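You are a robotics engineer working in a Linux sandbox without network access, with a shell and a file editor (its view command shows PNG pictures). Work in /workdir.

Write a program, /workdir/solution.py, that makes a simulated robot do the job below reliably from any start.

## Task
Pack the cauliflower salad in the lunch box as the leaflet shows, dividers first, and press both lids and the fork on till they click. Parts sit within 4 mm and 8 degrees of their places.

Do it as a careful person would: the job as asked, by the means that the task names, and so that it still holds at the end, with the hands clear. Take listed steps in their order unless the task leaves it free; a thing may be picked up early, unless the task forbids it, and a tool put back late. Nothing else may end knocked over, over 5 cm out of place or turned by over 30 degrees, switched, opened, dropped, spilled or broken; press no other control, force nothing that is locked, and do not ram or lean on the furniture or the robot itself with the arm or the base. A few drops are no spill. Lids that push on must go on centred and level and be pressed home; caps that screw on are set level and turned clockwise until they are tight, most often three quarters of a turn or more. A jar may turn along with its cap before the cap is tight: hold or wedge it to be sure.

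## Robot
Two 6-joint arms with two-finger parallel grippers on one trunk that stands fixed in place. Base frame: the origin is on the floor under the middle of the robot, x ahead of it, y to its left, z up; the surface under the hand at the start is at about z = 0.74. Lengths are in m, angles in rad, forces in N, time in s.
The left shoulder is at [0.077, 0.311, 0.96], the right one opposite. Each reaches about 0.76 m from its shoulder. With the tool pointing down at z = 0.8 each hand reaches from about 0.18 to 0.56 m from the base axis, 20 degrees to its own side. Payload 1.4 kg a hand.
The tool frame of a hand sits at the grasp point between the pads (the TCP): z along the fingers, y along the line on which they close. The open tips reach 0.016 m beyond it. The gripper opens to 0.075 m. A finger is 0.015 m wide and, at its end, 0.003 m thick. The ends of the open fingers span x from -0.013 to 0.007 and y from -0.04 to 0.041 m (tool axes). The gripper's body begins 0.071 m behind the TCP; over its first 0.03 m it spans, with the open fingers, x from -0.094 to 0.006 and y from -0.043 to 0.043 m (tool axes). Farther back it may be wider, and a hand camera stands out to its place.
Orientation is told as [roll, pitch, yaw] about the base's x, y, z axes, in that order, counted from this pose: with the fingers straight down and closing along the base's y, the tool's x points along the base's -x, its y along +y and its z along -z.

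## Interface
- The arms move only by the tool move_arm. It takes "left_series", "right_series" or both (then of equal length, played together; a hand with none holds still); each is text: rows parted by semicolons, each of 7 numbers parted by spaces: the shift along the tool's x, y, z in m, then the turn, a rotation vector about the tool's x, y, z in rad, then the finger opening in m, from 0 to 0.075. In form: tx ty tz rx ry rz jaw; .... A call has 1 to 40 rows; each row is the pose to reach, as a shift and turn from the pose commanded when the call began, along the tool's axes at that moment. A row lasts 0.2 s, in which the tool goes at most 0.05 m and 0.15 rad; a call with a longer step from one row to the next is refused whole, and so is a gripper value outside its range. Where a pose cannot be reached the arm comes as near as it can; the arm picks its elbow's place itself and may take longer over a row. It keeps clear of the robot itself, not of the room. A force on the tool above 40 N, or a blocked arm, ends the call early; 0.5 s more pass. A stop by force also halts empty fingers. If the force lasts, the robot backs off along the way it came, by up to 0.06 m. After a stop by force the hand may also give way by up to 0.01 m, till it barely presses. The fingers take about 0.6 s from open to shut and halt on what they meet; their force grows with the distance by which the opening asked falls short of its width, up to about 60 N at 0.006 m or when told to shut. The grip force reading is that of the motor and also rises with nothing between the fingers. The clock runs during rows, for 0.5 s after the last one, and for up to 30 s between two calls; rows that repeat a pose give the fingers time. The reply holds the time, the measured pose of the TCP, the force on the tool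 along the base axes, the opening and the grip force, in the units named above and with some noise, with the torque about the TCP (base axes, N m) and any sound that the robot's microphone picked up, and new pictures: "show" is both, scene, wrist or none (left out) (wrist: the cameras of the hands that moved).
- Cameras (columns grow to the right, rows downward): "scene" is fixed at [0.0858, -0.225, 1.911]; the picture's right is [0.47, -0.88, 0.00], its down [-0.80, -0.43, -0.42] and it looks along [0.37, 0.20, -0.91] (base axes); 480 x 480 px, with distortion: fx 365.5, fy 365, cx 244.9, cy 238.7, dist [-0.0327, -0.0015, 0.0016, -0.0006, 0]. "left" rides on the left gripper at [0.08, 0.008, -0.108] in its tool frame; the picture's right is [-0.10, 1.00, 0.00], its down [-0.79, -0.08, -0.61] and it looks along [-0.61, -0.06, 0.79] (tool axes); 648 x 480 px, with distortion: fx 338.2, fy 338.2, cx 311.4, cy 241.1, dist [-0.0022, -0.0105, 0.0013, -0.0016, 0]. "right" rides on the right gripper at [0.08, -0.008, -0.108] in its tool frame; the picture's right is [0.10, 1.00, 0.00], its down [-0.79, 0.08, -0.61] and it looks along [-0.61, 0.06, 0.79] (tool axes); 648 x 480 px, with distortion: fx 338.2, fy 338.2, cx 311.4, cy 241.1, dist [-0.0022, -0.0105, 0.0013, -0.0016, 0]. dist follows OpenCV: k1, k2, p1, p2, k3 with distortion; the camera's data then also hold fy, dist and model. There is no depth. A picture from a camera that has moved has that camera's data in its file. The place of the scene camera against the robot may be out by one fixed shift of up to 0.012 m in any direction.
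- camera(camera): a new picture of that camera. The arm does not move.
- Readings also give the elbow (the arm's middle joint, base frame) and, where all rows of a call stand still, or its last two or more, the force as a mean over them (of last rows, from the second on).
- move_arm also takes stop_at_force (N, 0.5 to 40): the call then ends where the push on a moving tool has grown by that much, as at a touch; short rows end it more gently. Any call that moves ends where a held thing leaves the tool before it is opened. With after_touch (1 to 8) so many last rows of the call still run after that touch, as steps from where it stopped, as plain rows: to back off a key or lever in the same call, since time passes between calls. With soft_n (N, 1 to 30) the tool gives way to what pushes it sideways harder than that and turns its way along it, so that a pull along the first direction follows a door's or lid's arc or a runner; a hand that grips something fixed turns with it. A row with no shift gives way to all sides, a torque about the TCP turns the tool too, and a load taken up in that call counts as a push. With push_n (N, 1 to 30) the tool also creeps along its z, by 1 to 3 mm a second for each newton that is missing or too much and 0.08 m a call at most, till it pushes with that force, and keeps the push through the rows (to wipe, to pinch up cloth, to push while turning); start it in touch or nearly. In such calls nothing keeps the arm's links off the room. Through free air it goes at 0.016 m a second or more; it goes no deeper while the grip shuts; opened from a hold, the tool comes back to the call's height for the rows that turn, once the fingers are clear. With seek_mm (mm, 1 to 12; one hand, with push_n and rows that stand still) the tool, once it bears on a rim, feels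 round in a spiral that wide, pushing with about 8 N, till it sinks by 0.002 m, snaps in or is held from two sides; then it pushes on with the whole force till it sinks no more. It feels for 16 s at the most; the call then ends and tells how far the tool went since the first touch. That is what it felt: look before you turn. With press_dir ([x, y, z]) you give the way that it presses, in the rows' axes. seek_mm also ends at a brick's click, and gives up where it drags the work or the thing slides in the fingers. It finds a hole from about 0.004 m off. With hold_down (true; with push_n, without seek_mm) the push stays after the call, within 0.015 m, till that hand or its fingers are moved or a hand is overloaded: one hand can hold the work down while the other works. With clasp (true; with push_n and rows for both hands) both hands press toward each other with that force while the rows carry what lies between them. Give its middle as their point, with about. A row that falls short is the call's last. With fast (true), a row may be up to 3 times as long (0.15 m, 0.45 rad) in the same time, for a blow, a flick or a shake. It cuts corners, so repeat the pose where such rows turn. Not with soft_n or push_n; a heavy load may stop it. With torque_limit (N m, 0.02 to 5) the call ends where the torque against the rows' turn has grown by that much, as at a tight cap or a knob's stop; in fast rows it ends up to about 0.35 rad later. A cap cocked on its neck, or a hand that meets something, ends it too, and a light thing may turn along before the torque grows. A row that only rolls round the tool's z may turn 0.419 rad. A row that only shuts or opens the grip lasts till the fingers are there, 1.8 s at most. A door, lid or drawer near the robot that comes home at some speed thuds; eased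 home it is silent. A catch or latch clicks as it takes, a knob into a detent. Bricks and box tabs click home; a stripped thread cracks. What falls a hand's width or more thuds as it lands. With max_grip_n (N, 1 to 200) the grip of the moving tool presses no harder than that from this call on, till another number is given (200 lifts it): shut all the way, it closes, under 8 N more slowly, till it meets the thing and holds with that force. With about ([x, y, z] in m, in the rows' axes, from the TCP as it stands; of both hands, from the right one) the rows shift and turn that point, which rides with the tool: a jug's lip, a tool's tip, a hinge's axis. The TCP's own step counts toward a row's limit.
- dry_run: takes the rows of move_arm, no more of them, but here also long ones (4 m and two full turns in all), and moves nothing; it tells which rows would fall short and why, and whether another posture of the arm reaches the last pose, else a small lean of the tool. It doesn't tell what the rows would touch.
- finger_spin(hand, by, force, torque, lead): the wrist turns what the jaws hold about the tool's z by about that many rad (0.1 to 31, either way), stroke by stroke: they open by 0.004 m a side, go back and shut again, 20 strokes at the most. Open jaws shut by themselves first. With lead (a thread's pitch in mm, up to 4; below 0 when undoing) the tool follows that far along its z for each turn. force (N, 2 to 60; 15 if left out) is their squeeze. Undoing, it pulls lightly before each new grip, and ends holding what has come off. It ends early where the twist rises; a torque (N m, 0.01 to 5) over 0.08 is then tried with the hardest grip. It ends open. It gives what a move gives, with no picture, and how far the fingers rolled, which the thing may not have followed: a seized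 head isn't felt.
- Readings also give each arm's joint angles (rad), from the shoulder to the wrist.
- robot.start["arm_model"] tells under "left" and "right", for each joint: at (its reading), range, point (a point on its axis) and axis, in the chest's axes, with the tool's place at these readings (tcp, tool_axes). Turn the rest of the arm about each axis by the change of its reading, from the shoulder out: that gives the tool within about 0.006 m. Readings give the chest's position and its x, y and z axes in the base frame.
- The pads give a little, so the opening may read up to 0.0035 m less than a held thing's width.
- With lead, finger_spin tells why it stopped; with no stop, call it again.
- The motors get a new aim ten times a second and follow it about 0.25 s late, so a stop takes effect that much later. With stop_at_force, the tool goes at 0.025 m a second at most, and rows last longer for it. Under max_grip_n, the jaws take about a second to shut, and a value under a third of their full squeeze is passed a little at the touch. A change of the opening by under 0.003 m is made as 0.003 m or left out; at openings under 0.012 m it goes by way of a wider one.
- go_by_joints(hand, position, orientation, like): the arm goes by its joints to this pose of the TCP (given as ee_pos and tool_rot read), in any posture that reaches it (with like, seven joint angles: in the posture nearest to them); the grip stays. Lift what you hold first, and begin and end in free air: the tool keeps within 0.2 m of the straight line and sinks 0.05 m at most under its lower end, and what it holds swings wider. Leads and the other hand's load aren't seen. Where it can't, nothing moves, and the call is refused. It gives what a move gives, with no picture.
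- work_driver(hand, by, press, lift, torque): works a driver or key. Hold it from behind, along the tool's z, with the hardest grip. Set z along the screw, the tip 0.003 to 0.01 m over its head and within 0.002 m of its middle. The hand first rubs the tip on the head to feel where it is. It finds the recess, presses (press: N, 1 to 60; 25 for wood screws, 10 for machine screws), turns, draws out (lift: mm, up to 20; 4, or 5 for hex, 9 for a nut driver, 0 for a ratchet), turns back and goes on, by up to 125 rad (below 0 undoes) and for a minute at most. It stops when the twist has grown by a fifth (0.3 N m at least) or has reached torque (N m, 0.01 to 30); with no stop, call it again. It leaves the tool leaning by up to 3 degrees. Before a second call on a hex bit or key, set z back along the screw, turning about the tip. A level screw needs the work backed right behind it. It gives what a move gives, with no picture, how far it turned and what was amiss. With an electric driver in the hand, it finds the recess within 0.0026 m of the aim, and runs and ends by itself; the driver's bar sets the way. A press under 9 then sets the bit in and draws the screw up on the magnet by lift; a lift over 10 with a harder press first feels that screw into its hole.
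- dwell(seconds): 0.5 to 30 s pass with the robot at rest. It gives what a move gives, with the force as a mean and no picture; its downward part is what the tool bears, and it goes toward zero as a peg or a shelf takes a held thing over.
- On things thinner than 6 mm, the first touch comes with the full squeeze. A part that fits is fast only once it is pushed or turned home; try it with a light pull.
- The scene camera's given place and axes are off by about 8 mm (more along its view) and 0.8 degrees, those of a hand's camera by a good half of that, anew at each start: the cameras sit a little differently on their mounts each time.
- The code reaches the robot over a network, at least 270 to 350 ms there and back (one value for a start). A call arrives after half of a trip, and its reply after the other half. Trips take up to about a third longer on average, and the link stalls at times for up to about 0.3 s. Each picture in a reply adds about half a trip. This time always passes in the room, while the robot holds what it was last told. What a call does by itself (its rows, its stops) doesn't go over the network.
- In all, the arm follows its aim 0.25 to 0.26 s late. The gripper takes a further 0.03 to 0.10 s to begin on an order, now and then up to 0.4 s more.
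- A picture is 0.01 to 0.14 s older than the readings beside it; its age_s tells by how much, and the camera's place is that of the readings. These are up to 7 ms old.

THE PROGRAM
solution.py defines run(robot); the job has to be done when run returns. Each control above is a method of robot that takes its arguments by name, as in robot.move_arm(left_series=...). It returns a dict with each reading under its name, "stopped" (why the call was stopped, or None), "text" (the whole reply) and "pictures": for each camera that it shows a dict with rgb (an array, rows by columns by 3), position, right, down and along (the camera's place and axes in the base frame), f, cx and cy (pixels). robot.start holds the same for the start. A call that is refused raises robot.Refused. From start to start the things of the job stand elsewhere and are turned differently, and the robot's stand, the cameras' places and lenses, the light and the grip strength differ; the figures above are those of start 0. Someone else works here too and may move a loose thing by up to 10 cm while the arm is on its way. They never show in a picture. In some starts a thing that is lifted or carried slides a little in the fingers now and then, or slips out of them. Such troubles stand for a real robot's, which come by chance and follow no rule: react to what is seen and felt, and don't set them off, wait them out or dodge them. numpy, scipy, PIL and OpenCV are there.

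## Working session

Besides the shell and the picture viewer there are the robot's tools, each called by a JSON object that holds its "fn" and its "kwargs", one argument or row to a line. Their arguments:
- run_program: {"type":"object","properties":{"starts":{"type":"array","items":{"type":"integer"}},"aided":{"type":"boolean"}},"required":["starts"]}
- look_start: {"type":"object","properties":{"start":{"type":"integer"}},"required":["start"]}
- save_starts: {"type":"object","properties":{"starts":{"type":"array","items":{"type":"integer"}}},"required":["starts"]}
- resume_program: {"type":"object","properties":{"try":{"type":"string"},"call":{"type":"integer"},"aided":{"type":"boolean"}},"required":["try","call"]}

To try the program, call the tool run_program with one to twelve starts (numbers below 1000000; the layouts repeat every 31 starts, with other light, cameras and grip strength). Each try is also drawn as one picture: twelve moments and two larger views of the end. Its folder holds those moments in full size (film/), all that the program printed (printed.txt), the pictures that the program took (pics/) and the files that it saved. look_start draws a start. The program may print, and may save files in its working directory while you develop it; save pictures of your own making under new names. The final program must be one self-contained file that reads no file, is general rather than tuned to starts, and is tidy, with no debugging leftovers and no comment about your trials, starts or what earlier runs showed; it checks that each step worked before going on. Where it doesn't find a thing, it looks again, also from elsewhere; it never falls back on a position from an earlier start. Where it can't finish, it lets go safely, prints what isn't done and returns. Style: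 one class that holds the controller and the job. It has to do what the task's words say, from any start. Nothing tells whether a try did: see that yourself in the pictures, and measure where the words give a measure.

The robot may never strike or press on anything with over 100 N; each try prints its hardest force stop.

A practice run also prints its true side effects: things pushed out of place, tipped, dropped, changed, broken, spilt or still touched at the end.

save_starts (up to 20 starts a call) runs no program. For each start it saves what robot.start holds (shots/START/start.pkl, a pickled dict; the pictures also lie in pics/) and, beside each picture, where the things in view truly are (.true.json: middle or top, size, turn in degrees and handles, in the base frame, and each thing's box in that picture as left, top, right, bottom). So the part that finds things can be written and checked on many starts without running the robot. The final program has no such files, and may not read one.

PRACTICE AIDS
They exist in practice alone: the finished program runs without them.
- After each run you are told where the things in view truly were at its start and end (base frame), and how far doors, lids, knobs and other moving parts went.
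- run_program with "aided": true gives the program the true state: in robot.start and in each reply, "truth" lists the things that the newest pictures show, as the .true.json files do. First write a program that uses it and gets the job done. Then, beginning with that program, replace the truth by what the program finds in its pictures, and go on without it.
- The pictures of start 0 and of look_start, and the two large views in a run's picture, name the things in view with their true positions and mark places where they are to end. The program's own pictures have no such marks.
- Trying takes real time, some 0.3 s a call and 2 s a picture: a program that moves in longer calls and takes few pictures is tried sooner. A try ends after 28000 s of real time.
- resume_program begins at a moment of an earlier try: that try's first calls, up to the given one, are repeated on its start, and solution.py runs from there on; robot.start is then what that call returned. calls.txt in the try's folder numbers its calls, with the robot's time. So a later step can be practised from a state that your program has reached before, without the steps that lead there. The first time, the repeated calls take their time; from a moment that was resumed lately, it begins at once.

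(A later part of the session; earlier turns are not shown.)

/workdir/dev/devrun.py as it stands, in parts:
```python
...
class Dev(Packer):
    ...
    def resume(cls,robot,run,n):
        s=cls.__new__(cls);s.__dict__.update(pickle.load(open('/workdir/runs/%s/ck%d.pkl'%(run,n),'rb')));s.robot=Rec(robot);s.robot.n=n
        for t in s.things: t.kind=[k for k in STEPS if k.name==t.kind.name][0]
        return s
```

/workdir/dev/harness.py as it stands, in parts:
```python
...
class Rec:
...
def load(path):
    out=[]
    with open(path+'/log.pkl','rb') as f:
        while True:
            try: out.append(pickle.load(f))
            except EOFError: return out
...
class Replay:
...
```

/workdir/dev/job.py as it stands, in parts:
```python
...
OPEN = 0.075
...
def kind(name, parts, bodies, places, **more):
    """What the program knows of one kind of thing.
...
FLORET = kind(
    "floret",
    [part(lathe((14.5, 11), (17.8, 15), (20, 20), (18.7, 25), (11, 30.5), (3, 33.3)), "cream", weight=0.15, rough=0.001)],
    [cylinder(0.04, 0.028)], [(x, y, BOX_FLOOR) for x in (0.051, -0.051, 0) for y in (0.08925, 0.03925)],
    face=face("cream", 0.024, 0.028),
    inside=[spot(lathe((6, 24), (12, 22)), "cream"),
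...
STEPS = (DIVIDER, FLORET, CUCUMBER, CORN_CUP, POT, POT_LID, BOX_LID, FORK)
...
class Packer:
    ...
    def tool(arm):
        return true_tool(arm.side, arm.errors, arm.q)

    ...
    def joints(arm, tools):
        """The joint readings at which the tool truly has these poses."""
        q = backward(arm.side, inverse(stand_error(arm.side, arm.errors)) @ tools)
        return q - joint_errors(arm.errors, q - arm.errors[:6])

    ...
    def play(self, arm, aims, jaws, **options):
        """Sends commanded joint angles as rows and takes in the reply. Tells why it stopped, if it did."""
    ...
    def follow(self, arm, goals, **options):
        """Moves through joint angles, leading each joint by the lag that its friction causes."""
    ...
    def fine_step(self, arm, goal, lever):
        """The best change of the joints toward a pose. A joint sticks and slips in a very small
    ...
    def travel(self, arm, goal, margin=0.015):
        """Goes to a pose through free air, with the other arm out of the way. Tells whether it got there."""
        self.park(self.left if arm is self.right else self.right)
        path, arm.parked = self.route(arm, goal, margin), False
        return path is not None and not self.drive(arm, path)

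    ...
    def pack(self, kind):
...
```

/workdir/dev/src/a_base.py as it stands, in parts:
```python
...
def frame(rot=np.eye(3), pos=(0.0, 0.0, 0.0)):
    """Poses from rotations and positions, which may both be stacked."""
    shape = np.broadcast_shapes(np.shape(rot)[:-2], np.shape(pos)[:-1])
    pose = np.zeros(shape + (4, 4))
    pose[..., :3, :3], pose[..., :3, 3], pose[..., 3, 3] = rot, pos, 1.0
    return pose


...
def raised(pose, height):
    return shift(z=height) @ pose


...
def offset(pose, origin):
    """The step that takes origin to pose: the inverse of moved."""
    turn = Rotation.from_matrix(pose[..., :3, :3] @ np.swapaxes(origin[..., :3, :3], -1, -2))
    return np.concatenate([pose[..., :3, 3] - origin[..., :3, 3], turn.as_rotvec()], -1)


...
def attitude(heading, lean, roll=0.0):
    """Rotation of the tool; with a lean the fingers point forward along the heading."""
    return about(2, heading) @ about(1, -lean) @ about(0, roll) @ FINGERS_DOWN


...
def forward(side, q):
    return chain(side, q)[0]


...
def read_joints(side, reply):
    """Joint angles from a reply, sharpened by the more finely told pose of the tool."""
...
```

{"fn": "run_program", "kwargs": {
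  "starts": [40],
  "aided": true
}}

```text
start 40: the program ran to its end; ended at 1045 s after 407 calls; force stops 0; side effects: none; picture: runs/013_start40/film.png
truly, at the start (base frame, m): lunch box middle [0.444, -0.075, 0.765], turned -92.0 degrees; divider middle [0.322, -0.309, 0.767], turned -87.0 degrees; divider middle [0.366, -0.307, 0.767], turned -87.0 degrees; raw floret middle [0.282, 0.125, 0.757], turned 12.0 degrees; raw floret middle [0.495, 0.426, 0.757], turned -126.0 degrees; raw floret middle [0.601, 0.427, 0.757], turned 18.0 degrees; raw floret middle [0.453, 0.175, 0.765], turned 165.0 degrees; raw floret middle [0.3, 0.354, 0.757], turned 115.0 degrees; raw floret middle [0.573, 0.268, 0.765], turned -30.0 degrees; cucumber chunk middle [0.539, 0.179, 0.76], turned -47.0 degrees; cucumber chunk middle [0.607, 0.177, 0.76], turned -102.0 degrees; cucumber chunk middle [0.491, 0.097, 0.752], turned 21.0 degrees; sweet corn cup middle [0.294, -0.032, 0.759], turned -121.0 degrees; dressing pot middle [0.353, 0.096, 0.758], turned -63.0 degrees; dressing pot lid middle [0.31, 0.217, 0.746], turned 87.0 degrees; lunch box lid middle [0.498, -0.461, 0.754], turned -89.0 degrees
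truly, at the end (base frame, m): lunch box middle [0.444, -0.075, 0.765], turned -93.0 degrees; divider middle [0.442, -0.121, 0.766], turned 177.0 degrees; divider middle [0.444, -0.065, 0.766], turned 177.0 degrees; raw floret middle [0.502, 0.011, 0.761], turned -125.0 degrees; raw floret middle [0.396, -0.035, 0.761], turned -161.0 degrees; raw floret middle [0.446, -0.033, 0.761], turned -75.0 degrees; raw floret middle [0.449, 0.013, 0.761], turned 41.0 degrees; raw floret middle [0.395, 0.018, 0.761], turned -38.0 degrees; raw floret middle [0.495, -0.039, 0.761], turned -18.0 degrees; cucumber chunk middle [0.539, 0.179, 0.76], turned -47.0 degrees; cucumber chunk middle [0.607, 0.177, 0.76], turned -102.0 degrees; sweet corn cup middle [0.294, -0.032, 0.759], turned -121.0 degrees; dressing pot middle [0.353, 0.096, 0.758], turned -63.0 degrees; lunch box lid middle [0.498, -0.461, 0.754], turned -89.0 degrees; picnic fork middle [0.27, -0.246, 0.746], turned -90.0 degrees; leaflet middle [0.602, -0.078, 0.89], turned -90.0 degrees
 -0.0] F [-1.0, 0.0, 2.0]
342   grip sc0.55 seen0.57 w 37.4 d [-0.1, 0.0, -0.1] [0.0, -0.0, -0.0] e[0.1, -1.1, 0.6] t0/0
342   box sh0.83 seen0.10 d [0.0, 0.5, -1.3] 0.2 z -0.1 e [0.4, -0.4]
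347   down [1.5, -1.2, 0.9] [-0.6, -0.2, -0.4] att [-92.0, 15.0, -0.0] F [-1.0, 0.0, 2.0]
350   box sh0.97 seen0.42 d [-0.1, 0.4, 1.1] -0.0 z 1.0 e [0.3, -0.0]
350   confirm floret 1 sc0.67 seen0.69 d [1.2, -1.8, 0.1] est[1.2, -1.8, 0.1] t0 TRUE[1.3, -1.1, 0.3] t0
350 PICK floret [0.6  0.43] left cost1.8 direct
352   confirm floret 1 sc0.86 seen1.00 d [4.5, -0.2, 0.5] e[3.6, 2.7, 0.0] t0/0
358   down [-1.2, 0.0, -1.7] [-1.0, 0.1, -0.2] att [0.0, 45.0, -0.0] F [-1.0, 0.0, 3.0]
362   grip sc0.68 seen0.74 w 39.2 d [-0.5, -0.0, -0.3] [-0.0, 0.0, 0.0] e[-0.7, -4.3, -0.1] t0/1
362   box sh0.82 seen0.06 d [-0.5, 0.3, -0.7] 0.2 z 0.3 e [-0.2, 0.3]
364   box sh0.82 seen0.46 d [-0.9, -2.1, -1.8] -0.3 z -0.8 e [-0.6, -2.2]
364   box sh0.90 seen0.67 d [-0.0, 0.1, 0.2] -0.0 z -0.5 e [-0.7, -2.0]
366   grip sc0.67 seen0.73 w 39.2 d [-0.2, -0.0, -0.1] [-0.0, 0.0, 0.0] e[0.2, -3.5, 0.1] t0/1
366   box sh0.90 seen0.52 d [0.5, 1.7, 0.4] 0.3 z -0.1 e [-0.1, -0.3]
371   down [-0.0, -0.1, 0.2] [1.2, 0.2, -0.6] att [-92.0, 45.0, -0.0] F [-1.0, 0.0, 3.0]
374   box sh0.85 seen0.63 d [0.3, -3.1, 1.1] -0.1 z 1.0 e [0.1, -3.4]
374   confirm floret 1 sc0.62 seen0.81 d [0.7, 3.0, -0.2] est[0.5, 3.1, -0.3] t0 TRUE[0.1, 3.8, 0.3] t0
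374 INSPECT 1
377   box sh0.92 seen0.66 d [-0.8, 4.6, -1.4] -0.0 z -0.5 e [-0.6, 1.2]
379   box sh0.92 seen0.43 d [-0.4, -1.3, 0.1] -0.0 z -0.3 e [-1.0, -0.1]
381   box sh0.00 seen0.00 d [0.0, 0.0, 0.3] 0.0 z 0.0 e [-1.0, -0.1]
381   confirm floret 2 sc0.67 seen1.00 d [0.4, 0.1, 0.1] est[0.9, 3.2, -0.1] t0 TRUE[0.1, 3.8, 0.3] t0
381 PICK floret [ 0.446 -0.033] left cost1.2 direct
384   box sh0.92 seen0.53 d [0.7, -0.6, 0.5] -0.2 z 0.2 e [-0.3, -0.7]
384   confirm floret 1 sc0.64 seen1.00 d [-0.3, -1.3, 0.0] est[0.7, 1.9, -0.1] t0 TRUE[-0.0, 3.8, 0.3] t0
393   down [-0.5, 0.5, -3.1] [-0.2, -0.4, -0.1] att [-93.0, 15.0, -0.0] F [-3.0, 2.0, 2.0]
397   grip sc0.50 seen0.69 w 37.7 d [0.4, 0.0, 0.4] [0.0, 0.0, -0.0] e[-0.3, -2.9, -0.0] t0/1
397   box sh0.94 seen0.47 d [-0.7, 1.6, -0.0] -0.0 z 0.2 e [-1.1, 0.8]
404   down [0.6, -0.2, -0.1] [0.4, -0.7, 0.3] att [-93.0, 15.0, -0.0] F [-5.0, 5.0, 1.0]
407   box sh0.93 seen0.51 d [0.8, 0.0, 1.2] 0.1 z 1.3 e [-0.3, 0.8]
407   confirm floret 1 sc0.68 seen1.00 d [1.0, 0.8, -0.1] est[1.0, 0.8, -0.1] t0 TRUE[0.1, 2.8, 0.3] t0
407 t 791
```

```bash
cd /workdir && head -78 runs/013_start40/printed.txt | cut -c1-150
```

```text
56 SURVEY
95   missing [] unsure ['cucumber chunk']
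95 prepared 197
95 PICK divider [ 0.367 -0.309] right cost0.0 direct
97   confirm divider 1 sc0.99 seen0.79 d [-0.1, -1.0, -0.1] e[1.3, -2.9, -0.3] t0/0
103   down [0.4, -0.7, 0.5] [-0.1, -0.1, -0.1] att [93.0, 7.0, 0.0] F [1.0, 0.0, 3.0]
107   grip sc0.75 seen0.43 w 2.6 d [-0.0, -0.1, 0.1] [-0.0, 0.1, 0.0] e[-1.2, 0.2, -1.0] t0/0
107   box sh0.95 seen0.70 d [0.1, 1.2, 0.0] 0.1 z 0.0 e [0.6, 0.5]
110   down [1.2, 0.7, 41.6] [0.5, -0.3, 0.2] att [-2.0, 7.0, 0.0] F [1.0, 1.0, 7.0]
113   grip sc0.71 seen0.44 w 2.6 d [0.0, -0.1, 0.1] [-0.0, 0.1, 0.0] e[-1.3, -0.6, -1.9] t0/1
113   box sh0.93 seen0.70 d [-0.5, -0.0, -0.5] -0.1 z -0.4 e [0.1, 0.5]
120   down [-1.9, -0.9, 1.0] [-0.2, 0.5, -0.0] att [-2.0, 7.0, 0.0] F [1.0, 0.0, 4.0]
123   box sh0.90 seen0.72 d [0.8, -0.1, 0.2] -0.1 z -0.3 e [0.9, -0.6]
123   confirm divider 1 sc0.99 seen0.72 d [-2.1, -0.8, -0.2] est[-2.1, -0.9, -0.2] t0 TRUE[-0.4, -0.5, 0.3] t0
123 PICK divider [ 0.323 -0.311] right cost0.0 direct
125   confirm divider 1 sc0.99 seen0.81 d [0.2, -1.1, -0.1] e[1.5, -3.4, -0.5] t0/0
134   down [-0.7, 0.0, -1.6] [-0.2, -0.0, -0.1] att [93.0, -0.0, 0.0] F [0.0, 1.0, 3.0]
138   grip sc0.64 seen0.52 w 2.2 d [-0.1, -0.1, -0.1] [-0.0, 0.1, 0.1] e[-1.1, -0.2, -1.2] t0/0
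138   box sh0.96 seen0.66 d [-1.6, -0.5, 0.3] 0.1 z 0.1 e [-0.7, -1.1]
146   down [-1.7, -0.6, 0.6] [-0.3, 0.7, -0.2] att [-2.0, -0.0, -0.0] F [0.0, 0.0, 2.0]
149   box sh0.96 seen0.61 d [-0.9, -0.7, -0.4] -0.4 z -0.3 e [-0.5, -0.8]
149   confirm divider 1 sc0.98 seen0.74 d [-1.2, -0.1, -0.1] est[-1.2, -0.1, -0.1] t0 TRUE[-0.1, -0.0, 0.3] t0
149 PICK floret [0.451 0.175] left cost2.4 direct
152   confirm floret 1 sc0.07 seen1.00 d [0.5, 0.0, -0.0] e[-2.0, -0.3, -0.5] t0/0
152   PICK FAILED w 75.1
152 PICK floret [0.281 0.124] left cost2.4 direct
154   confirm floret 1 sc0.66 seen1.00 d [-0.0, 0.2, -0.0] e[-1.2, -0.8, 0.3] t0/0
161   down [-0.6, -0.0, 0.7] [0.0, 1.1, 0.1] att [0.0, -15.0, 0.0] F [-1.0, 1.0, 3.0]
166   grip sc0.55 seen0.70 w 37.7 d [-0.2, 0.0, 0.2] [0.0, 0.0, 0.0] e[0.7, 1.1, 0.7] t0/0
166   box sh1.00 seen0.52 d [2.1, 1.4, 0.3] 0.1 z -0.0 e [1.6, 0.6]
173   down [1.0, -0.2, 0.4] [0.4, -0.9, 0.0] att [-137.0, -16.0, -0.0] F [-3.0, 2.0, 2.0]
176   box sh0.97 seen0.43 d [1.3, 0.3, 0.1] -0.5 z 0.0 e [1.8, 0.9]
176   confirm floret 1 sc0.66 seen1.00 d [1.6, -0.5, -0.0] est[1.7, -0.4, -0.0] t0 TRUE[3.7, -0.5, 0.3] t0
176 PICK floret [0.575 0.271] left cost2.5 direct
178   confirm floret 1 sc0.63 seen1.00 d [-1.7, -1.0, -0.0] e[0.5, 1.6, -0.0] t0/0
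186   down [-1.2, -0.3, -0.3] [-0.7, 0.3, 0.1] att [-105.0, 15.0, 11.0] F [-2.0, -0.0, 2.0]
190   grip sc0.55 seen0.64 w 37.0 d [-0.2, 0.0, -0.1] [0.0, 0.0, -0.0] e[-0.2, -1.1, -0.9] t0/0
190   box sh0.90 seen0.16 d [-2.4, -1.8, -1.0] 0.2 z -0.9 e [-0.6, -0.9]
197   down [-0.0, -0.2, -0.5] [-0.8, 0.9, -0.5] att [-93.0, 16.0, 11.0] F [-8.0, 6.0, 3.0]
200   box sh0.97 seen0.51 d [2.0, 1.1, 1.8] -0.3 z 0.9 e [0.4, 0.2]
200   confirm floret 1 sc0.65 seen1.00 d [-2.2, -1.4, 0.0] est[-2.1, -1.5, 0.0] t0 TRUE[-2.0, 0.3, 0.3] t0
200 INSPECT 1
203   box sh1.00 seen0.12 d [-0.5, 0.5, -1.3] 0.1 z -0.4 e [-0.0, 0.7]
205   box sh0.86 seen0.38 d [-0.8, -1.0, -0.3] -0.3 z -0.6 e [-0.8, -0.3]
207   box sh0.96 seen0.29 d [0.8, 0.2, 0.8] 0.2 z 0.2 e [0.0, -0.1]
207   confirm floret 3 sc0.65 seen0.90 d [0.8, 1.1, 0.3] est[-1.3, -0.3, 0.3] t0 TRUE[-1.9, 0.3, 0.3] t0
207 PICK floret [0.3   0.356] left cost2.5 direct
210   confirm floret 1 sc0.69 seen1.00 d [0.1, -0.1, 0.0] e[0.3, 2.1, -0.3] t0/0
219   down [-1.3, -0.8, -0.1] [-0.9, 0.7, -0.4] att [60.0, 7.0, -11.0] F [-2.0, 0.0, 3.0]
224   grip sc0.59 seen0.66 w 37.4 d [-0.7, -0.0, -0.4] [-0.0, 0.1, -0.0] e[-0.9, -1.5, -1.3] t0/1
224   box sh0.93 seen0.57 d [-2.7, 0.9, -0.2] 0.0 z -0.0 e [-2.6, 0.8]
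230   down [0.1, 0.2, 1.2] [0.2, 0.3, -0.1] att [-93.0, 6.0, -11.0] F [-3.0, 2.0, 2.0]
233   box sh0.96 seen0.53 d [0.5, 1.0, 1.3] 0.2 z 1.2 e [-1.1, 1.8]
233   confirm floret 1 sc0.66 seen0.76 d [-1.7, 0.8, 0.0] est[-1.8, 0.7, 0.0] t0 TRUE[-1.4, 2.4, 0.3] t0
233 PICK floret [0.495 0.429] left cost2.1 direct
236   confirm floret 1 sc0.68 seen1.00 d [-1.6, -0.1, 0.0] e[-1.1, 2.8, 0.1] t0/0
242   down [1.6, 1.2, 2.9] [0.1, -0.2, -0.3] att [75.0, -7.0, -0.0] F [1.0, -1.0, 2.0]
246   grip sc0.47 seen0.88 w 40.0 d [-0.3, -0.0, -0.2] [-0.0, 0.0, -0.0] e[-0.6, -0.4, -1.5] t0/0
246   box sh0.96 seen0.31 d [0.1, -1.4, -2.0] -0.1 z -0.8 e [-1.0, 0.4]
251   down [-2.4, 1.7, -2.9] [-0.5, 0.5, 0.5] att [42.0, -7.0, 0.0] F [2.0, -1.0, 2.0]
254   box sh0.92 seen0.43 d [0.3, 0.7, 1.5] 0.2 z 0.7 e [-0.7, 1.1]
254   confirm floret 1 sc0.68 seen1.00 d [-2.9, 1.9, -0.0] est[-3.0, 1.8, -0.0] t0 TRUE[-4.0, 3.2, 0.3] t0
254 INSPECT 1
257   box sh0.92 seen0.51 d [-0.7, 1.2, -1.1] 0.1 z -0.3 e [-1.4, 2.3]
259   box sh0.94 seen0.49 d [-0.3, -1.2, 0.0] 0.1 z -0.3 e [-1.7, 1.1]
261   box sh0.85 seen0.28 d [0.3, -0.6, 0.2] -0.2 z -0.1 e [-1.4, 0.5]
261   confirm floret 3 sc0.66 seen0.85 d [-0.3, 0.2, 0.4] est[-3.3, 1.9, 0.4] t0 TRUE[-4.1, 3.2, 0.3] t0
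261 PICK floret [ 0.39  -0.031] left cost4.3 direct
264   box sh0.84 seen0.48 d [-1.1, -0.3, -0.2] 0.4 z -0.3 e [-2.5, 0.2]
264   confirm floret 1 sc0.68 seen0.90 d [0.7, -0.4, 0.0] est[-2.6, 1.6, 0.4] t0 TRUE[-3.8, 3.5, 0.3] t0
273   down [1.0, -1.4, 3.0] [-0.8, -0.3, 0.1] att [-2.0, -7.0, -11.0] F [0.0, -1.0, 2.0]
277   grip sc0.46 seen0.94 w 37.7 d [-0.2, -0.0, -0.1] [-0.0, 0.0, -0.0] e[-2.3, -1.4, 1.5] t0/1
277   box sh0.90 seen0.59 d [0.3, -0.8, 0.4] -0.2 z 0.1 e [-2.2, -0.6]
284   down [-2.9, 2.0, 0.8] [0.5, 0.8, -0.5] att [-3.0, -7.0, -11.0] F [-2.0, 2.0, 3.0]
287   box sh0.91 seen0.54 d [1.0, 0.8, 0.6] 0.2 z 0.8 e [-1.2, 0.2]
287   confirm floret 1 sc0.68 seen0.96 d [-2.6, 0.2, -0.0] est[-2.6, 0.1, -0.0] t0 TRUE[-3.8, 1.5, 0.3] t0
287 INSPECT 1
290   box sh0.97 seen0.65 d [0.1, 1.4, -0.9] -0.1 z -0.2 e [-1.1, 1.6]
```

View /workdir/runs/013_start40/film.png

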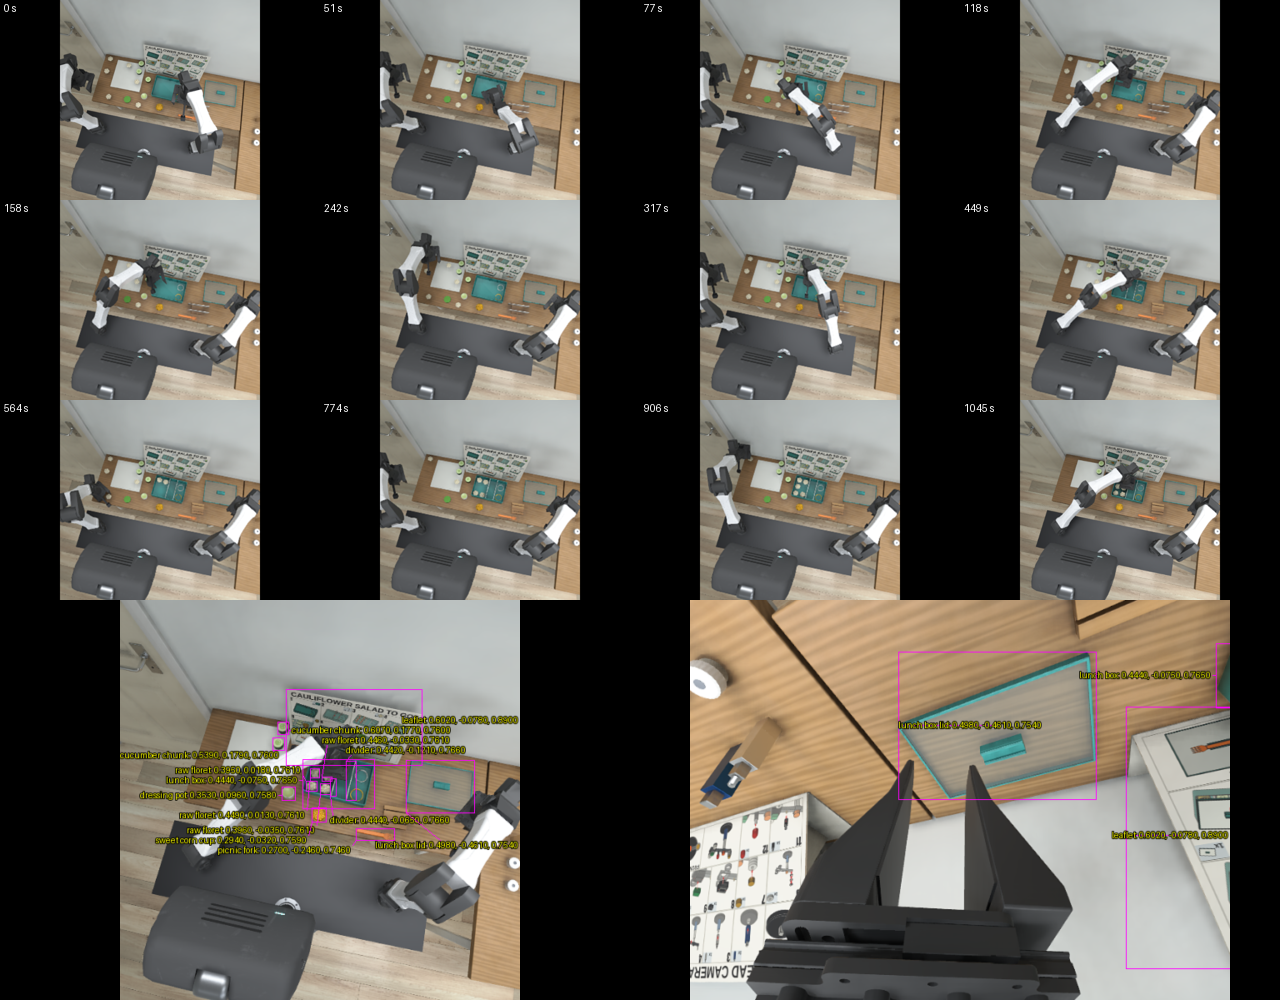

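```bash
cd /workdir && cat > dev/s39.py <<'E'
from data import *
R=sys.argv[1];L=load(R)
def show(a,b):
    side=[k for k in L[b][1] if k.endswith('_series')][0][:-7]
    for n in range(a,b+1):
        name,kw,r=L[n]
        if name!='move_arm': continue
        q=read_joints(side,r);q0=read_joints(side,[L[k][2] for k in range(n-1,0,-1) if side+'_ee_pos' in L[k][2]][0])
        rows=np.array([[float(x) for x in s.split()] for s in kw[side+'_series'].split(';')])
        print(n,len(rows),'dq',np.round((q-q0)*1e3).astype(int),'dp',np.round((forward(side,q)-forward(side,q0))[:3,3]*1e3,1),'F',np.round(r.get(side+'_mean force'),1))
for a,b in eval(sys.argv[2]): show(a,b);print()
E
python dev/s39.py runs/013_start40 "[(247,252),(278,285),(169,174),(343,348),(108,110),(114,121)]"
```

```text
247 6 dq [  0  28  -1 -38 -13  -2] dp [  3.5  -5.3 -11.5] F [-4.1  3.4  1. ]
248 8 dq [  0  35  51 -65  -2  15] dp [ -4.2   3.3 -28.4] F [-0.3  0.4  1.8]
249 6 dq [ -1  37   5 -41   0  -1] dp [  1.5  -1.8 -18. ] F [ 0.3 -0.   2.3]
250 5 dq [ -1   0   3  -2  10 -18] dp [ 0.8  0.8 -1.6] F [-0.7  0.6  1.8]
251 8 dq [  1   4  62 -77  -1   0] dp [ -2.    1.9 -16.2] F [ 1.6 -0.8  1.7]
252 3 dq [ 0  0  1 -2  0  0] dp [ 0.1 -0.  -0.1] F [ 1.  -0.3  1.7]

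278 8 dq [ -1   7  54 -62   2  -8] dp [ -0.8   0.3 -16.9] F [ 2.  -1.2  1.4]
279 7 dq [  0  35   4 -36 -10  19] dp [  1.2  -1.9 -16.7] F [-0.1  0.   2.4]
280 8 dq [ -1  31  46 -66   0   1] dp [ -2.9   2.  -25.8] F [-0.6  0.6  2.2]
281 3 dq [  0   0   8 -12   0   0] dp [ 0.3 -0.3 -1.9] F [ 0.6 -0.3  1.6]
282 4 dq [  1  -2 -20  -3  -1   0] dp [ 5.8 -4.5  5.6] F [-7.2  5.9  0.8]
283 5 dq [ 0  3 21 -2  0  4] dp [-5.1  4.2 -6.2] F [ 0.1 -0.1  1.3]
284 5 dq [-1 19  2 -7  0  0] dp [-2.1  1.2 -9. ] F [-2.5  2.3  3.5]
285 3 dq [  0   1  -2 -14  -1  -2] dp [ 2.6 -2.5 -0.3] F [-0.4  0.8  2.7]

169 6 dq [  0  40  -3 -44   3  -2] dp [  3.2  -2.5 -18.3] F [-6.2  6.1  1.4]
170 7 dq [  0 -16  44 -47   1  19] dp [ 1.  -0.6 -2.8] F [ 6.9 -7.6 -2.4]
171 4 dq [  0 -10   9  -5   0 -12] dp [-0.3  0.3  2.7] F [ 7.5 -7.9 -1.9]
172 5 dq [ 1  0  2 -1  0 24] dp [ 0.6 -0.2 -0.4] F [ 3.4 -3.9 -2. ]
173 5 dq [ -1  23   3 -30   0 -18] dp [  0.5  -0.9 -11.7] F [-2.7  2.   2. ]
174 3 dq [ 0  0 -1  0 -1 -1] dp [ 0.2 -0.2  0. ] F [-1.8  1.1  1.7]

343 6 dq [  0  28  -2 -31   2 -12] dp [  3.6  -2.8 -11.8] F [-4.6  3.9  0.5]
344 12 dq [  -1    6  118 -121   -2    0] dp [ -7.    4.5 -31.5] F [ 1.8 -0.7  1.6]
345 7 dq [ -1  41   5 -41   0  -1] dp [  1.1  -1.2 -19.3] F [-2.3  1.8  1.9]
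346 4 dq [  0   0   1 -14   0  12] dp [ 2.9 -1.7  0.1] F [-1.9  1.2  1.4]
347 4 dq [  0  21   1 -24   0   2] dp [ 1.4 -1.1 -9.5] F [-0.5  0.2  2. ]
348 3 dq [0 1 0 1 0 0] dp [-0.3  0.1 -0.3] F [-2.2  1.5  2.3]

108 7 dq [  1   9  20 -43   5  -9] dp [ 2.9  2.5 -9.2] F [ 0.3 -0.1  2.1]
109 5 dq [  1  11  30 -38   3   1] dp [ -1.    0.6 -12. ] F [0.9 0.2 2.4]
110 6 dq [  1   9  22 -35   0   1] dp [ 0.5  0.6 -9.6] F [1.4 0.7 7.4]

114 8 dq [  1  -4  49 -61  -1   6] dp [  1.1   1.1 -10.6] F [7.3 3.7 0.2]
115 5 dq [  1  16   8 -26   0   1] dp [ 1.5  1.3 -9.2] F [ 0.5 -0.1  2.1]
116 4 dq [ 0  0  0  0  0 -3] dp [ 0.  -0.1 -0.1] F [-2.  -1.1  1.1]
117 4 dq [0 0 0 4 0 0] dp [-1.  -0.6 -0.1] F [-1.6 -1.6  0.9]
118 7 dq [  1  24  25 -38  -1   0] dp [ -1.3  -0.5 -16.5] F [ 0.7 -0.1  2.7]
119 7 dq [  0  24  27 -49   1   0] dp [ -0.1   0.  -17.3] F [0.8 0.  2.3]
120 7 dq [  1  20  25 -46  -1   1] dp [ -0.5   0.1 -15.1] F [1.2 0.4 4.4]
121 3 dq [ 0  0  3 -6  0  0] dp [ 0.7  0.2 -0.6] F [1.  0.3 2.7]
```

```bash
cd /workdir && cat > dev/rp.py <<'E'
from devrun import *
def replay(run,n,cls=Dev):
    s=cls.__new__(cls);s.__dict__.update(pickle.load(open('/workdir/runs/%s/ck%d.pkl'%(run,n),'rb')))
    s.robot=Replay('/workdir/runs/'+run,n)
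    for t in s.things: t.kind=[k for k in STEPS if k.name==t.kind.name][0]
    os.chdir('/tmp');return s
E
cat > dev/s40.py <<'E'
from rp import *
def I(x): return ' '.join('%4d'%v for v in np.round(x*1e3))
class P(Dev):
    def say(s,*a): pass
    def creep(s,arm,goal,lever=.07,free=True,**k):
        q=arm.q.copy();st=s.fine_step(arm,goal,lever);lead0=arm.aim-arm.q;r=super().creep(arm,goal,lever,free,**k)
        if r: print(s.robot.n,'step',I(st),'|err',I(arm.q-q-st),'|lead',I(arm.aim-arm.q),'|e',I(offset(s.tool(arm),goal)[:3]))
        return r
    def descend(s,*a): print();return super().descend(*a)
p=replay('013_start40',149,P)
p.pack(FLORET)
E
OMP_NUM_THREADS=1 python dev/s40.py 2>&1 | head -100
```

```text
156 step    0   42    0  -29   -9    0 |err    0    2    3    4    6    0 |lead   -7   23    0  -25  -24    9 |e   -1    2   -1
157 step    0   43   33  -92   -6    0 |err    0    6    4   -3    0    0 |lead   -7   18    9  -20  -20    8 |e   -1    1   -2
158 step    0   38    0  -36    0    0 |err    0   -7    4    0    0    0 |lead   -7   27    5  -22  -16    8 |e    0    0    1
159 step    0    0    0    0    0   -5 |err    0    1    0    0    0    2 |lead   -7   19    5  -17  -15  -17 |e    0    0    1
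160 step    0   35    0  -29    0    0 |err   -1   -8    4   -3    0    0 |lead   -6   32    1  -19  -15  -12 |e    0   -1    1
161 step    0   35    0  -28    0    0 |err    0   -1    0    4    0    0 |lead   -6   25    1  -25  -15  -12 |e   -1    0    1

167 step    0    0   41  -58   23    0 |err    0    1   -6    4   -4    0 |lead    7  -29   16  -26   22   11 |e    0   -1    0
168 step    0   48    0  -31    0  -13 |err    0   -4   23   -2    0   -4 |lead    7   28  -12  -22   16  -12 |e   -4    3   -4
169 step    0   40    0  -54    0    0 |err    0    0   -3   10    2   -2 |lead    7   27   -9  -32   14  -10 |e   -1    1    1
170 step    0  -19   41  -42    0   12 |err    0    5    4   -5    1    4 |lead    7  -40   10  -23   13   11 |e    0    1   -3
171 step    0   -7    0    0    0   -8 |err    0   -3    9   -5    0   -1 |lead    7  -35    1  -16   13  -13 |e   -1    1   -1
172 step    0    0    0    0    0   20 |err    1    0    2   -1    0    1 |lead    7  -30   -1  -15   13   13 |e    0    1   -1
173 step    0   23    0  -24    0  -12 |err    0   -2    3   -6    0   -3 |lead    7   29   -4  -19   13  -11 |e    1    0    0

180 step    0    0   47  -52   -6    0 |err    0    3    4   -2    4    1 |lead    7   18    8  -23  -23   10 |e   -1    1   -3
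181 step    0   31   27  -57   -5    0 |err    0   -6    6  -10    2    0 |lead    6   32    3  -14  -23   10 |e    1    1    1
182 step    0   35    0  -16    0    6 |err    1    2    0    6   -1    2 |lead    5   28    4  -24  -16   12 |e   -2    1   -1
183 step    0    0    0   -7   -6    0 |err    0    1    0    3   -3    0 |lead    5   22    4  -25  -18   10 |e   -1    0   -1
184 step    0    0    0    0    0    8 |err    0    0    0    0    0    0 |lead    5   22    4  -18  -16   13 |e    0    0   -1
185 step    0    0   41  -61    0  -15 |err    0    2   -2   -1    0   -1 |lead    5   20    8  -21  -16  -13 |e    0    0   -1
186 step    0   21    0  -14    0    0 |err    0   -1    2    2    0   -1 |lead    5   30    3  -25  -16  -11 |e   -1    0    0

191 step    0    0   49  -51  -27    0 |err   -1    3   -9    2    6    0 |lead   -7   18   15  -25  -26  -11 |e    2   -1    1
192 step    0    0  102 -118    0  -16 |err    0    7  -17   13   -2   -1 |lead   -7   11   29  -37  -17  -13 |e    0   -1    1
193 step    0   49    0  -30    0    5 |err   -1   -8   26  -21    0   -1 |lead   -6   37  -12   -9  -17   14 |e   -1    1   -2
194 step    0    0   -6    0    0    4 |err    0    0    6    0    0    0 |lead   -6   27  -25   -9  -17   13 |e   -1    1   -3
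195 step    0    0   -6    0    0    0 |err    0    0    5    0    0    0 |lead   -6   27  -26   -9  -17   10 |e   -1    1   -2
196 step    0   -5    0    0    0   10 |err    0    3   -2    0   -1    1 |lead   -6  -40  -16   -9  -16   12 |e    0    0   -1
197 step    0   24    0  -19    0    0 |err    0    3   -5    4   -1    0 |lead   -6   30  -11  -28  -15   10 |e    0    0    0

212 step   -7   23   23  -73    0   -5 |err    3   20    4   -1   -1    1 |lead  -12   13   14  -23  -16  -14 |e   -4   -1   -5
213 step    0   56   42 -121    0   -7 |err    0   13   -5    9    0    0 |lead   -7   14   20  -32  -16  -13 |e   -2   -1   -2
214 step    0   44   28  -90    0    0 |err    0   11    5   -6   -1   -1 |lead   -7   10   13  -23  -15  -10 |e   -2   -1   -3
215 step    0  -15    0    0    0    0 |err   -1  -14    0    0   -1    0 |lead   -7  -24   12  -20  -13   -9 |e    2    0    3
216 step    0   12    0    0    0    7 |err    0   10    2   -3    0    3 |lead   -7    5   10  -17  -13   10 |e   -2   -1   -2
217 step    0  -11    0    0    0    0 |err    0  -13   -1    2   -1    2 |lead   -7  -23   11  -19  -13    8 |e    2    1    3
218 step    0   65    0  -39    0    0 |err    0   -3    3   -6    0    3 |lead   -7   16    9  -19  -13    5 |e    1    0    0
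219 step    0   51    0  -37    0    0 |err   -1    0    2    3    0    0 |lead   -6   13    7  -28  -13    5 |e   -1   -1    0

225 step    0    0   80  -67  -10    0 |err   -1    6   13  -12   -1    0 |lead   -7    5    2  -13  -22   10 |e   -2    1   -5
226 step    0   39    0  -29    0   15 |err    0  -11    8    0   -1   -4 |lead   -7   24   -6  -19  -18   17 |e   -1    0    3
227 step    0   29   51  -90    0    5 |err   -1   -1  -10    4    0    0 |lead   -6   20   19  -24  -18   13 |e    1   -2    3
228 step    0    7    0    0    8  -25 |err    0   -7   10   -4   -1    3 |lead   -6   27    3  -13   22  -17 |e    0    0    1
229 step    0    0    0    0    0   10 |err    0    0    0    0    0   -1 |lead   -6   17    3  -13   17   14 |e    0    0    1
230 step    0   28    0  -22    0    0 |err    0   -3    2    1    0    1 |lead   -6   25    1  -23   16   10 |e    0    0    1

238 step    0    0   65  -64   10    0 |err    0    7   11   -7    0    0 |lead    7   10    4  -15   21  -12 |e   -3   -1   -6
239 step    0   37    0  -35    0    0 |err    1   -9    7    2    0   -3 |lead    6   30   -3  -19   17  -10 |e   -1    0    2
240 step    0   22   28  -56    0    0 |err    1    0   -4    6    0    0 |lead    5   26   13  -24   17  -10 |e    0    1    1
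241 step    0   25    0  -20   -5    8 |err    0   -5    2   -3    2    2 |lead    5   32    8  -19  -26   12 |e    1    1    2
242 step    0   26    0  -16    0    0 |err    0   -9    3   -6   -1    3 |lead    5   35    4  -16  -17    8 |e    2    1    3

247 step    0   34    0  -26  -11    0 |err    0   -6   -1   -9   -2   -2 |lead   -8   32  -17  -13  -22  -10 |e    2   -2    3
248 step    0   31   48  -67    0    7 |err    0    4    3    2   -2    5 |lead   -8   26    9  -19  -17    8 |e   -2    1   -2
249 step    0   46    0  -41    0    0 |err   -1   -8    5    0    0    0 |lead   -7   36    3  -18  -17    8 |e    0    0    3
250 step    0    5    0    0    5  -16 |err   -1   -4    3   -2    1    0 |lead   -6   37    0  -13   20  -15 |e    0    0    1
251 step    0    0   56  -78    0    0 |err    0    4    6    1    0    0 |lead   -6   23    4  -19   16  -12 |e   -2    2   -3

266 step    0   27    0  -20   -6    0 |err    0    9   -9   14    0   -2 |lead   -8   24   -8  -32  -23  -10 |e   -1    1   -1
267 step    0    0   84 -112    0   -4 |err   -1    7   -9    6    0   -4 |lead   -7   15   19  -30  -18  -11 |e    0    0   -1
268 step    0   30    0  -22    0   10 |err   -1    8   16   -6   -1   -3 |lead   -6   20   -4  -22  -17   15 |e   -4    3   -7
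269 step    0    0  -32   21    4    0 |err    0   -1    3   -1    3    0 |lead   -6   19  -25   22   18   10 |e    0    1   -1
270 step    0  -16   27  -26    0   -6 |err    0    9    5    0    0    2 |lead   -6  -42   11  -24   16  -16 |e   -2    2   -5
271 step    0    0  -21   15    0    0 |err    0   -3   -3   -4    1   -1 |lead   -6  -27  -21   26   15  -11 |e    2   -1    2
272 step    0    0   49  -55    0   -5 |err   -1    2   -9    6    2   -2 |lead   -6  -29   22  -30   13  -13 |e    1    0    1
273 step    0   25    0  -16   -4    9 |err    0  -10    7   -9   -3   -1 |lead   -6   34    3  -15  -20   14 |e    1   -1    3

278 step    0    0   54  -58    0   -5 |err   -1    7    0   -1    2   -2 |lead   -7   11   13  -23   14  -12 |e    0    1   -3
279 step    0   43    0  -31   -5   16 |err    0   -8    4   -5    0    0 |lead   -7   32    7  -18  -23   13 |e    1   -1    3
280 step    0   29   51  -78    0    0 |err   -1    3   -4   13    0    1 |lead   -7   25   17  -33  -18    9 |e   -2    1    0
281 step    0    0    0   -9    0    0 |err    0    0    8   -3    0    0 |lead   -7   21    4  -23  -18    9 |e   -2    1   -2
282 step    0    0   -7    0    0    0 |err    0    0  -14   -3   -1    0 |lead   -7   22   -9  -17  -18    9 |e    4   -3    2
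283 step    0    0   16    0    0    5 |err    0    1    5   -2    0   -1 |lead   -7   21   10  -15  -17   14 |e   -1    0   -2
284 step    0   20    0  -20    0    0 |err    0   -1    2   14    0    0 |lead   -6   28    8  -39  -17   11 |e   -3    2    1

299 step    0   28    0  -27  -11    0 |err    0   -2   -1    0    0    0 |lead   -8   29  -15  -26  -23  -11 |e    0    0    1
300 step    0   36   46  -85    0    0 |err    0    1   -2    2   -1   -1 |lead   -8   27   14  -27  -17  -11 |e    0    0    0
301 step    0   37    0  -24    0    0 |err   -1   -5    6   -9    0    0 |lead   -7   32    5  -18  -17  -10 |e    0   -1    1
302 step    0    0    0    0    0    8 |err   -1    0    0    0    0   -3 |lead   -6   24    5  -17  -17   16 |e    0   -1    1
303 step    0    0    0    0    0    5 |err    0    0    0    0    0   -5 |lead   -6   24    5  -17  -17   19 |e    0   -1    1
304 step    0    0    0    0    0    5 |err    0    1    0    0   -1    1 |lead   -6   23    5  -17  -16   14 |e    0   -1    1
305 step    0   25    0  -16    0   -4 |err    0   -1    1   -3    0    1 |lead   -6   32    4  -18  -16  -15 |e    0   -1    1
306 step    0    0   55  -81    6  -15 |err   -1    2    0    6    4   -1 |lead   -5   22   13  -27   16  -13 |e   -1    1   -1

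311 step    0   19    0  -22    0   -7 |err    0    7    0    6    0    5 |lead   -8   23  -16  -27   15  -19 |e   -1    2   -3
312 step    0   25   47  -92    0   -9 |err   -1    5  -10   10    1   -1 |lead   -7   21   23  -35   14  -14 |e    0    0    0
313 step    0   38   36  -80    0    0 |err   -1   -2    2    0    0    0 |lead   -6   25   17  -31   14  -12 |e   -1    0    0
314 step    0   31    0  -27    0    7 |err    0   -2    6  -11    0   -3 |lead   -6   26    9  -20   14   17 |e    1   -1    0

330 step    0   36    0  -20    0    0 |err    0    0    2  -12    0    0 |lead    7   24  -18  -19  -18    9 |e    2   -1    0
331 step    0   29   55  -87    0    0 |err    1    3   -6    7   -1    1 |lead    5   21   24  -32  -17    8 |e    0    0    0
332 step    0   26   27  -56    0    0 |err    0    1   -2    7   -1    1 |lead    5   21   24  -36  -16    7 |e   -1    0    0
333 step    0    0    0   -4    0    0 |err    0    0    4   -4    0    0 |lead    5   17   15  -29  -16    7 |e   -1    0   -1
334 step    0    0    0    0    0   -7 |err    0    1    0   -6    0    1 |lead    5   16   15  -20  -16  -15 |e    1   -1   -1
335 step    0    0    0    0    0   12 |err    0    0    1    0    0    1 |lead    5   16   14  -20  -16   14 |e    0    0   -1
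336 step    0   23    0  -16    0    0 |err    0   -8    6  -10   -1    0 |lead    5   30    7  -22  -16   11 |e    1    0    2
337 step    0   32    0  -16    0  -12 |err    0   -3    0   -7    0    5 |lead    5   25    7  -25  -15  -20 |e    2    0    1
```

```bash
cd /workdir && cp solution.py dev/sol_job.py && cat > solution.py <<'E'
import sys; sys.path.insert(0,'/workdir/dev')
from devrun import *
def I(x): return ' '.join('%4d'%v for v in np.round(x*1e3))
def run(robot):
    p=Dev(Rec(robot));a=p.left
    T=frame(attitude(-.6,.2),(.4,.15,.93))
    def go(h): return p.joints(a,raised(T,h))
    for mode in('plain','dither6','dither1'):
        p.travel(a,raised(T,.04));p.follow(a,[go(h) for h in np.arange(.036,-.001,-.004)]);lead=a.aim-go(0);print(mode)
        for k in range(1,17):
            aim=go(-.0007*k)+lead
            d=np.zeros(6)
            if mode=='dither6': d[5]=-np.sign(lead[5])*.02
            if mode=='dither1': d[0]=-np.sign(lead[0])*.012
            p.play(a,[aim,aim+d,aim,aim+d,aim,aim],OPEN);print(' ',I(a.aim-a.motor),'|',I(offset(forward('left',a.motor),forward('left',go(-.0007*k)))[:3]*10))
E
```

```text
(no output)
```

{"fn": "run_program", "kwargs": {
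  "starts": [40],
  "aided": true
}}

```text
start 40: the program ran to its end; ended at 122 s after 55 calls; force stops 0; side effects: none; picture: runs/014_start40/film.png
truly, at the start (base frame, m): lunch box middle [0.444, -0.075, 0.765], turned -92.0 degrees; divider middle [0.322, -0.309, 0.767], turned -87.0 degrees; divider middle [0.366, -0.307, 0.767], turned -87.0 degrees; raw floret middle [0.282, 0.125, 0.757], turned 12.0 degrees; raw floret middle [0.495, 0.426, 0.757], turned -126.0 degrees; raw floret middle [0.601, 0.427, 0.757], turned 18.0 degrees; raw floret middle [0.453, 0.175, 0.765], turned 165.0 degrees; raw floret middle [0.3, 0.354, 0.757], turned 115.0 degrees; raw floret middle [0.573, 0.268, 0.765], turned -30.0 degrees; cucumber chunk middle [0.539, 0.179, 0.76], turned -47.0 degrees; cucumber chunk middle [0.607, 0.177, 0.76], turned -102.0 degrees; cucumber chunk middle [0.491, 0.097, 0.752], turned 21.0 degrees; sweet corn cup middle [0.294, -0.032, 0.759], turned -121.0 degrees; dressing pot middle [0.353, 0.096, 0.758], turned -63.0 degrees; dressing pot lid middle [0.31, 0.217, 0.746], turned 87.0 degrees; lunch box lid middle [0.498, -0.461, 0.754], turned -89.0 degrees
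truly, at the end (base frame, m): lunch box middle [0.444, -0.075, 0.765], turned -92.0 degrees; divider middle [0.322, -0.309, 0.767], turned -87.0 degrees; divider middle [0.366, -0.307, 0.767], turned -87.0 degrees; raw floret middle [0.282, 0.125, 0.757], turned 12.0 degrees; raw floret middle [0.495, 0.426, 0.757], turned -126.0 degrees; raw floret middle [0.601, 0.427, 0.757], turned 18.0 degrees; raw floret middle [0.453, 0.175, 0.765], turned 165.0 degrees; raw floret middle [0.3, 0.354, 0.757], turned 115.0 degrees; cucumber chunk middle [0.607, 0.177, 0.76], turned -102.0 degrees; cucumber chunk middle [0.491, 0.097, 0.752], turned 21.0 degrees; sweet corn cup middle [0.294, -0.032, 0.759], turned -121.0 degrees; dressing pot middle [0.353, 0.096, 0.758], turned -63.0 degrees; dressing pot lid middle [0.31, 0.217, 0.746], turned 87.0 degrees; lunch box lid middle [0.498, -0.461, 0.754], turned -89.0 degrees; picnic fork middle [0.27, -0.246, 0.746], turned -90.0 degrees; prep board middle [0.498, 0.257, 0.744], turned -90.0 degrees
plain
    -4   24   13  -21  -12   12 |   -7  -12   -4
    -5   23   14  -22  -13   14 |   -5  -11   -3
    -5   22   12  -21  -11   12 |   -6  -10  -14
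    -5   22   13  -20  -13   12 |   -3  -11  -12
    -5   21   15  -21  -12   11 |   -1  -11  -10
    -5   22   12  -20  -12   12 |   -8  -12  -15
    -4   20   14  -20  -11   13 |   -3  -17  -15
    -3   21   10  -17  -11   12 |   -9  -18  -23
    -3   21   12  -19  -11   13 |   -9  -19  -19
    -4   21   11  -19  -12   12 |  -10  -15  -20
    -4   21   12  -22  -12   11 |  -11  -13  -16
    -4   21   13  -21  -11   12 |   -8  -16  -15
    -4   21   15  -23  -11   12 |   -7  -16  -10
    -5   22   11  -20  -11   11 |   -9  -10  -15
    -4   21    5  -16  -12   11 |  -17   -8  -34
    -4   21    7  -19  -12   11 |  -19   -6  -30
dither6
    -6   22    4  -14   13  -14 |  -11   -4  -32
    -6   22    5  -16   12  -14 |  -14   -4  -30
    -5   23    5  -17   12  -12 |  -17   -4  -29
    -6   20    6  -18   13  -13 |  -16   -4  -35
    -6   20    0  -12   13  -12 |  -19   -6  -48
    -6   20    1  -13   13  -13 |  -17   -3  -46
    -5   20    3  -12   12  -13 |  -14   -7  -43
    -4   21    4  -12   12  -12 |  -12  -10  -39
    -4   20    3  -14   11  -12 |  -18  -10  -41
    -5   20    2   -8   12  -12 |   -8  -13  -44
    -3   17    4  -11   11  -12 |  -12  -14  -52
    -4   17    6  -14   11  -12 |  -12  -14  -46
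    -5   18    1  -13   12  -13 |  -24   -5  -57
    -5   18    2  -16   12  -13 |  -25   -5  -53
    -5   18    4  -17   12  -13 |  -25   -5  -49
    -5   18    2  -16   11  -12 |  -24   -1  -52
dither1
    -5   23    7  -18  -12   -7 |  -18  -14  -22
    -6   23    8  -18  -12   -7 |  -16  -15  -20
    -5   23    1  -16  -13   -6 |  -30   -8  -39
    -5   23    2  -18  -13   -6 |  -31   -8  -35
    -5   23    3  -17  -13   -7 |  -26  -10  -33
    -7   23   -1  -14  -10   -8 |  -27   -7  -42
    -5   23   -1  -12  -12   -6 |  -26  -12  -42
    -6   23   -1  -13  -11   -7 |  -28   -9  -42
    -5   23   -2  -13  -11   -6 |  -33  -12  -44
    -5   23    0  -16  -11   -7 |  -33   -9  -40
    -6   24   -6  -11  -11   -7 |  -36   -6  -51
    -5   23   -3   -8  -11   -8 |  -23  -15  -49
    -5   21   -1  -10  -11   -8 |  -23  -14  -49
    -6   21    2  -13  -10   -7 |  -22  -11  -42
    -5   20    2  -13  -10   -6 |  -24  -18  -43
    -4   20    4  -15  -11   -5 |  -25  -21  -39
```

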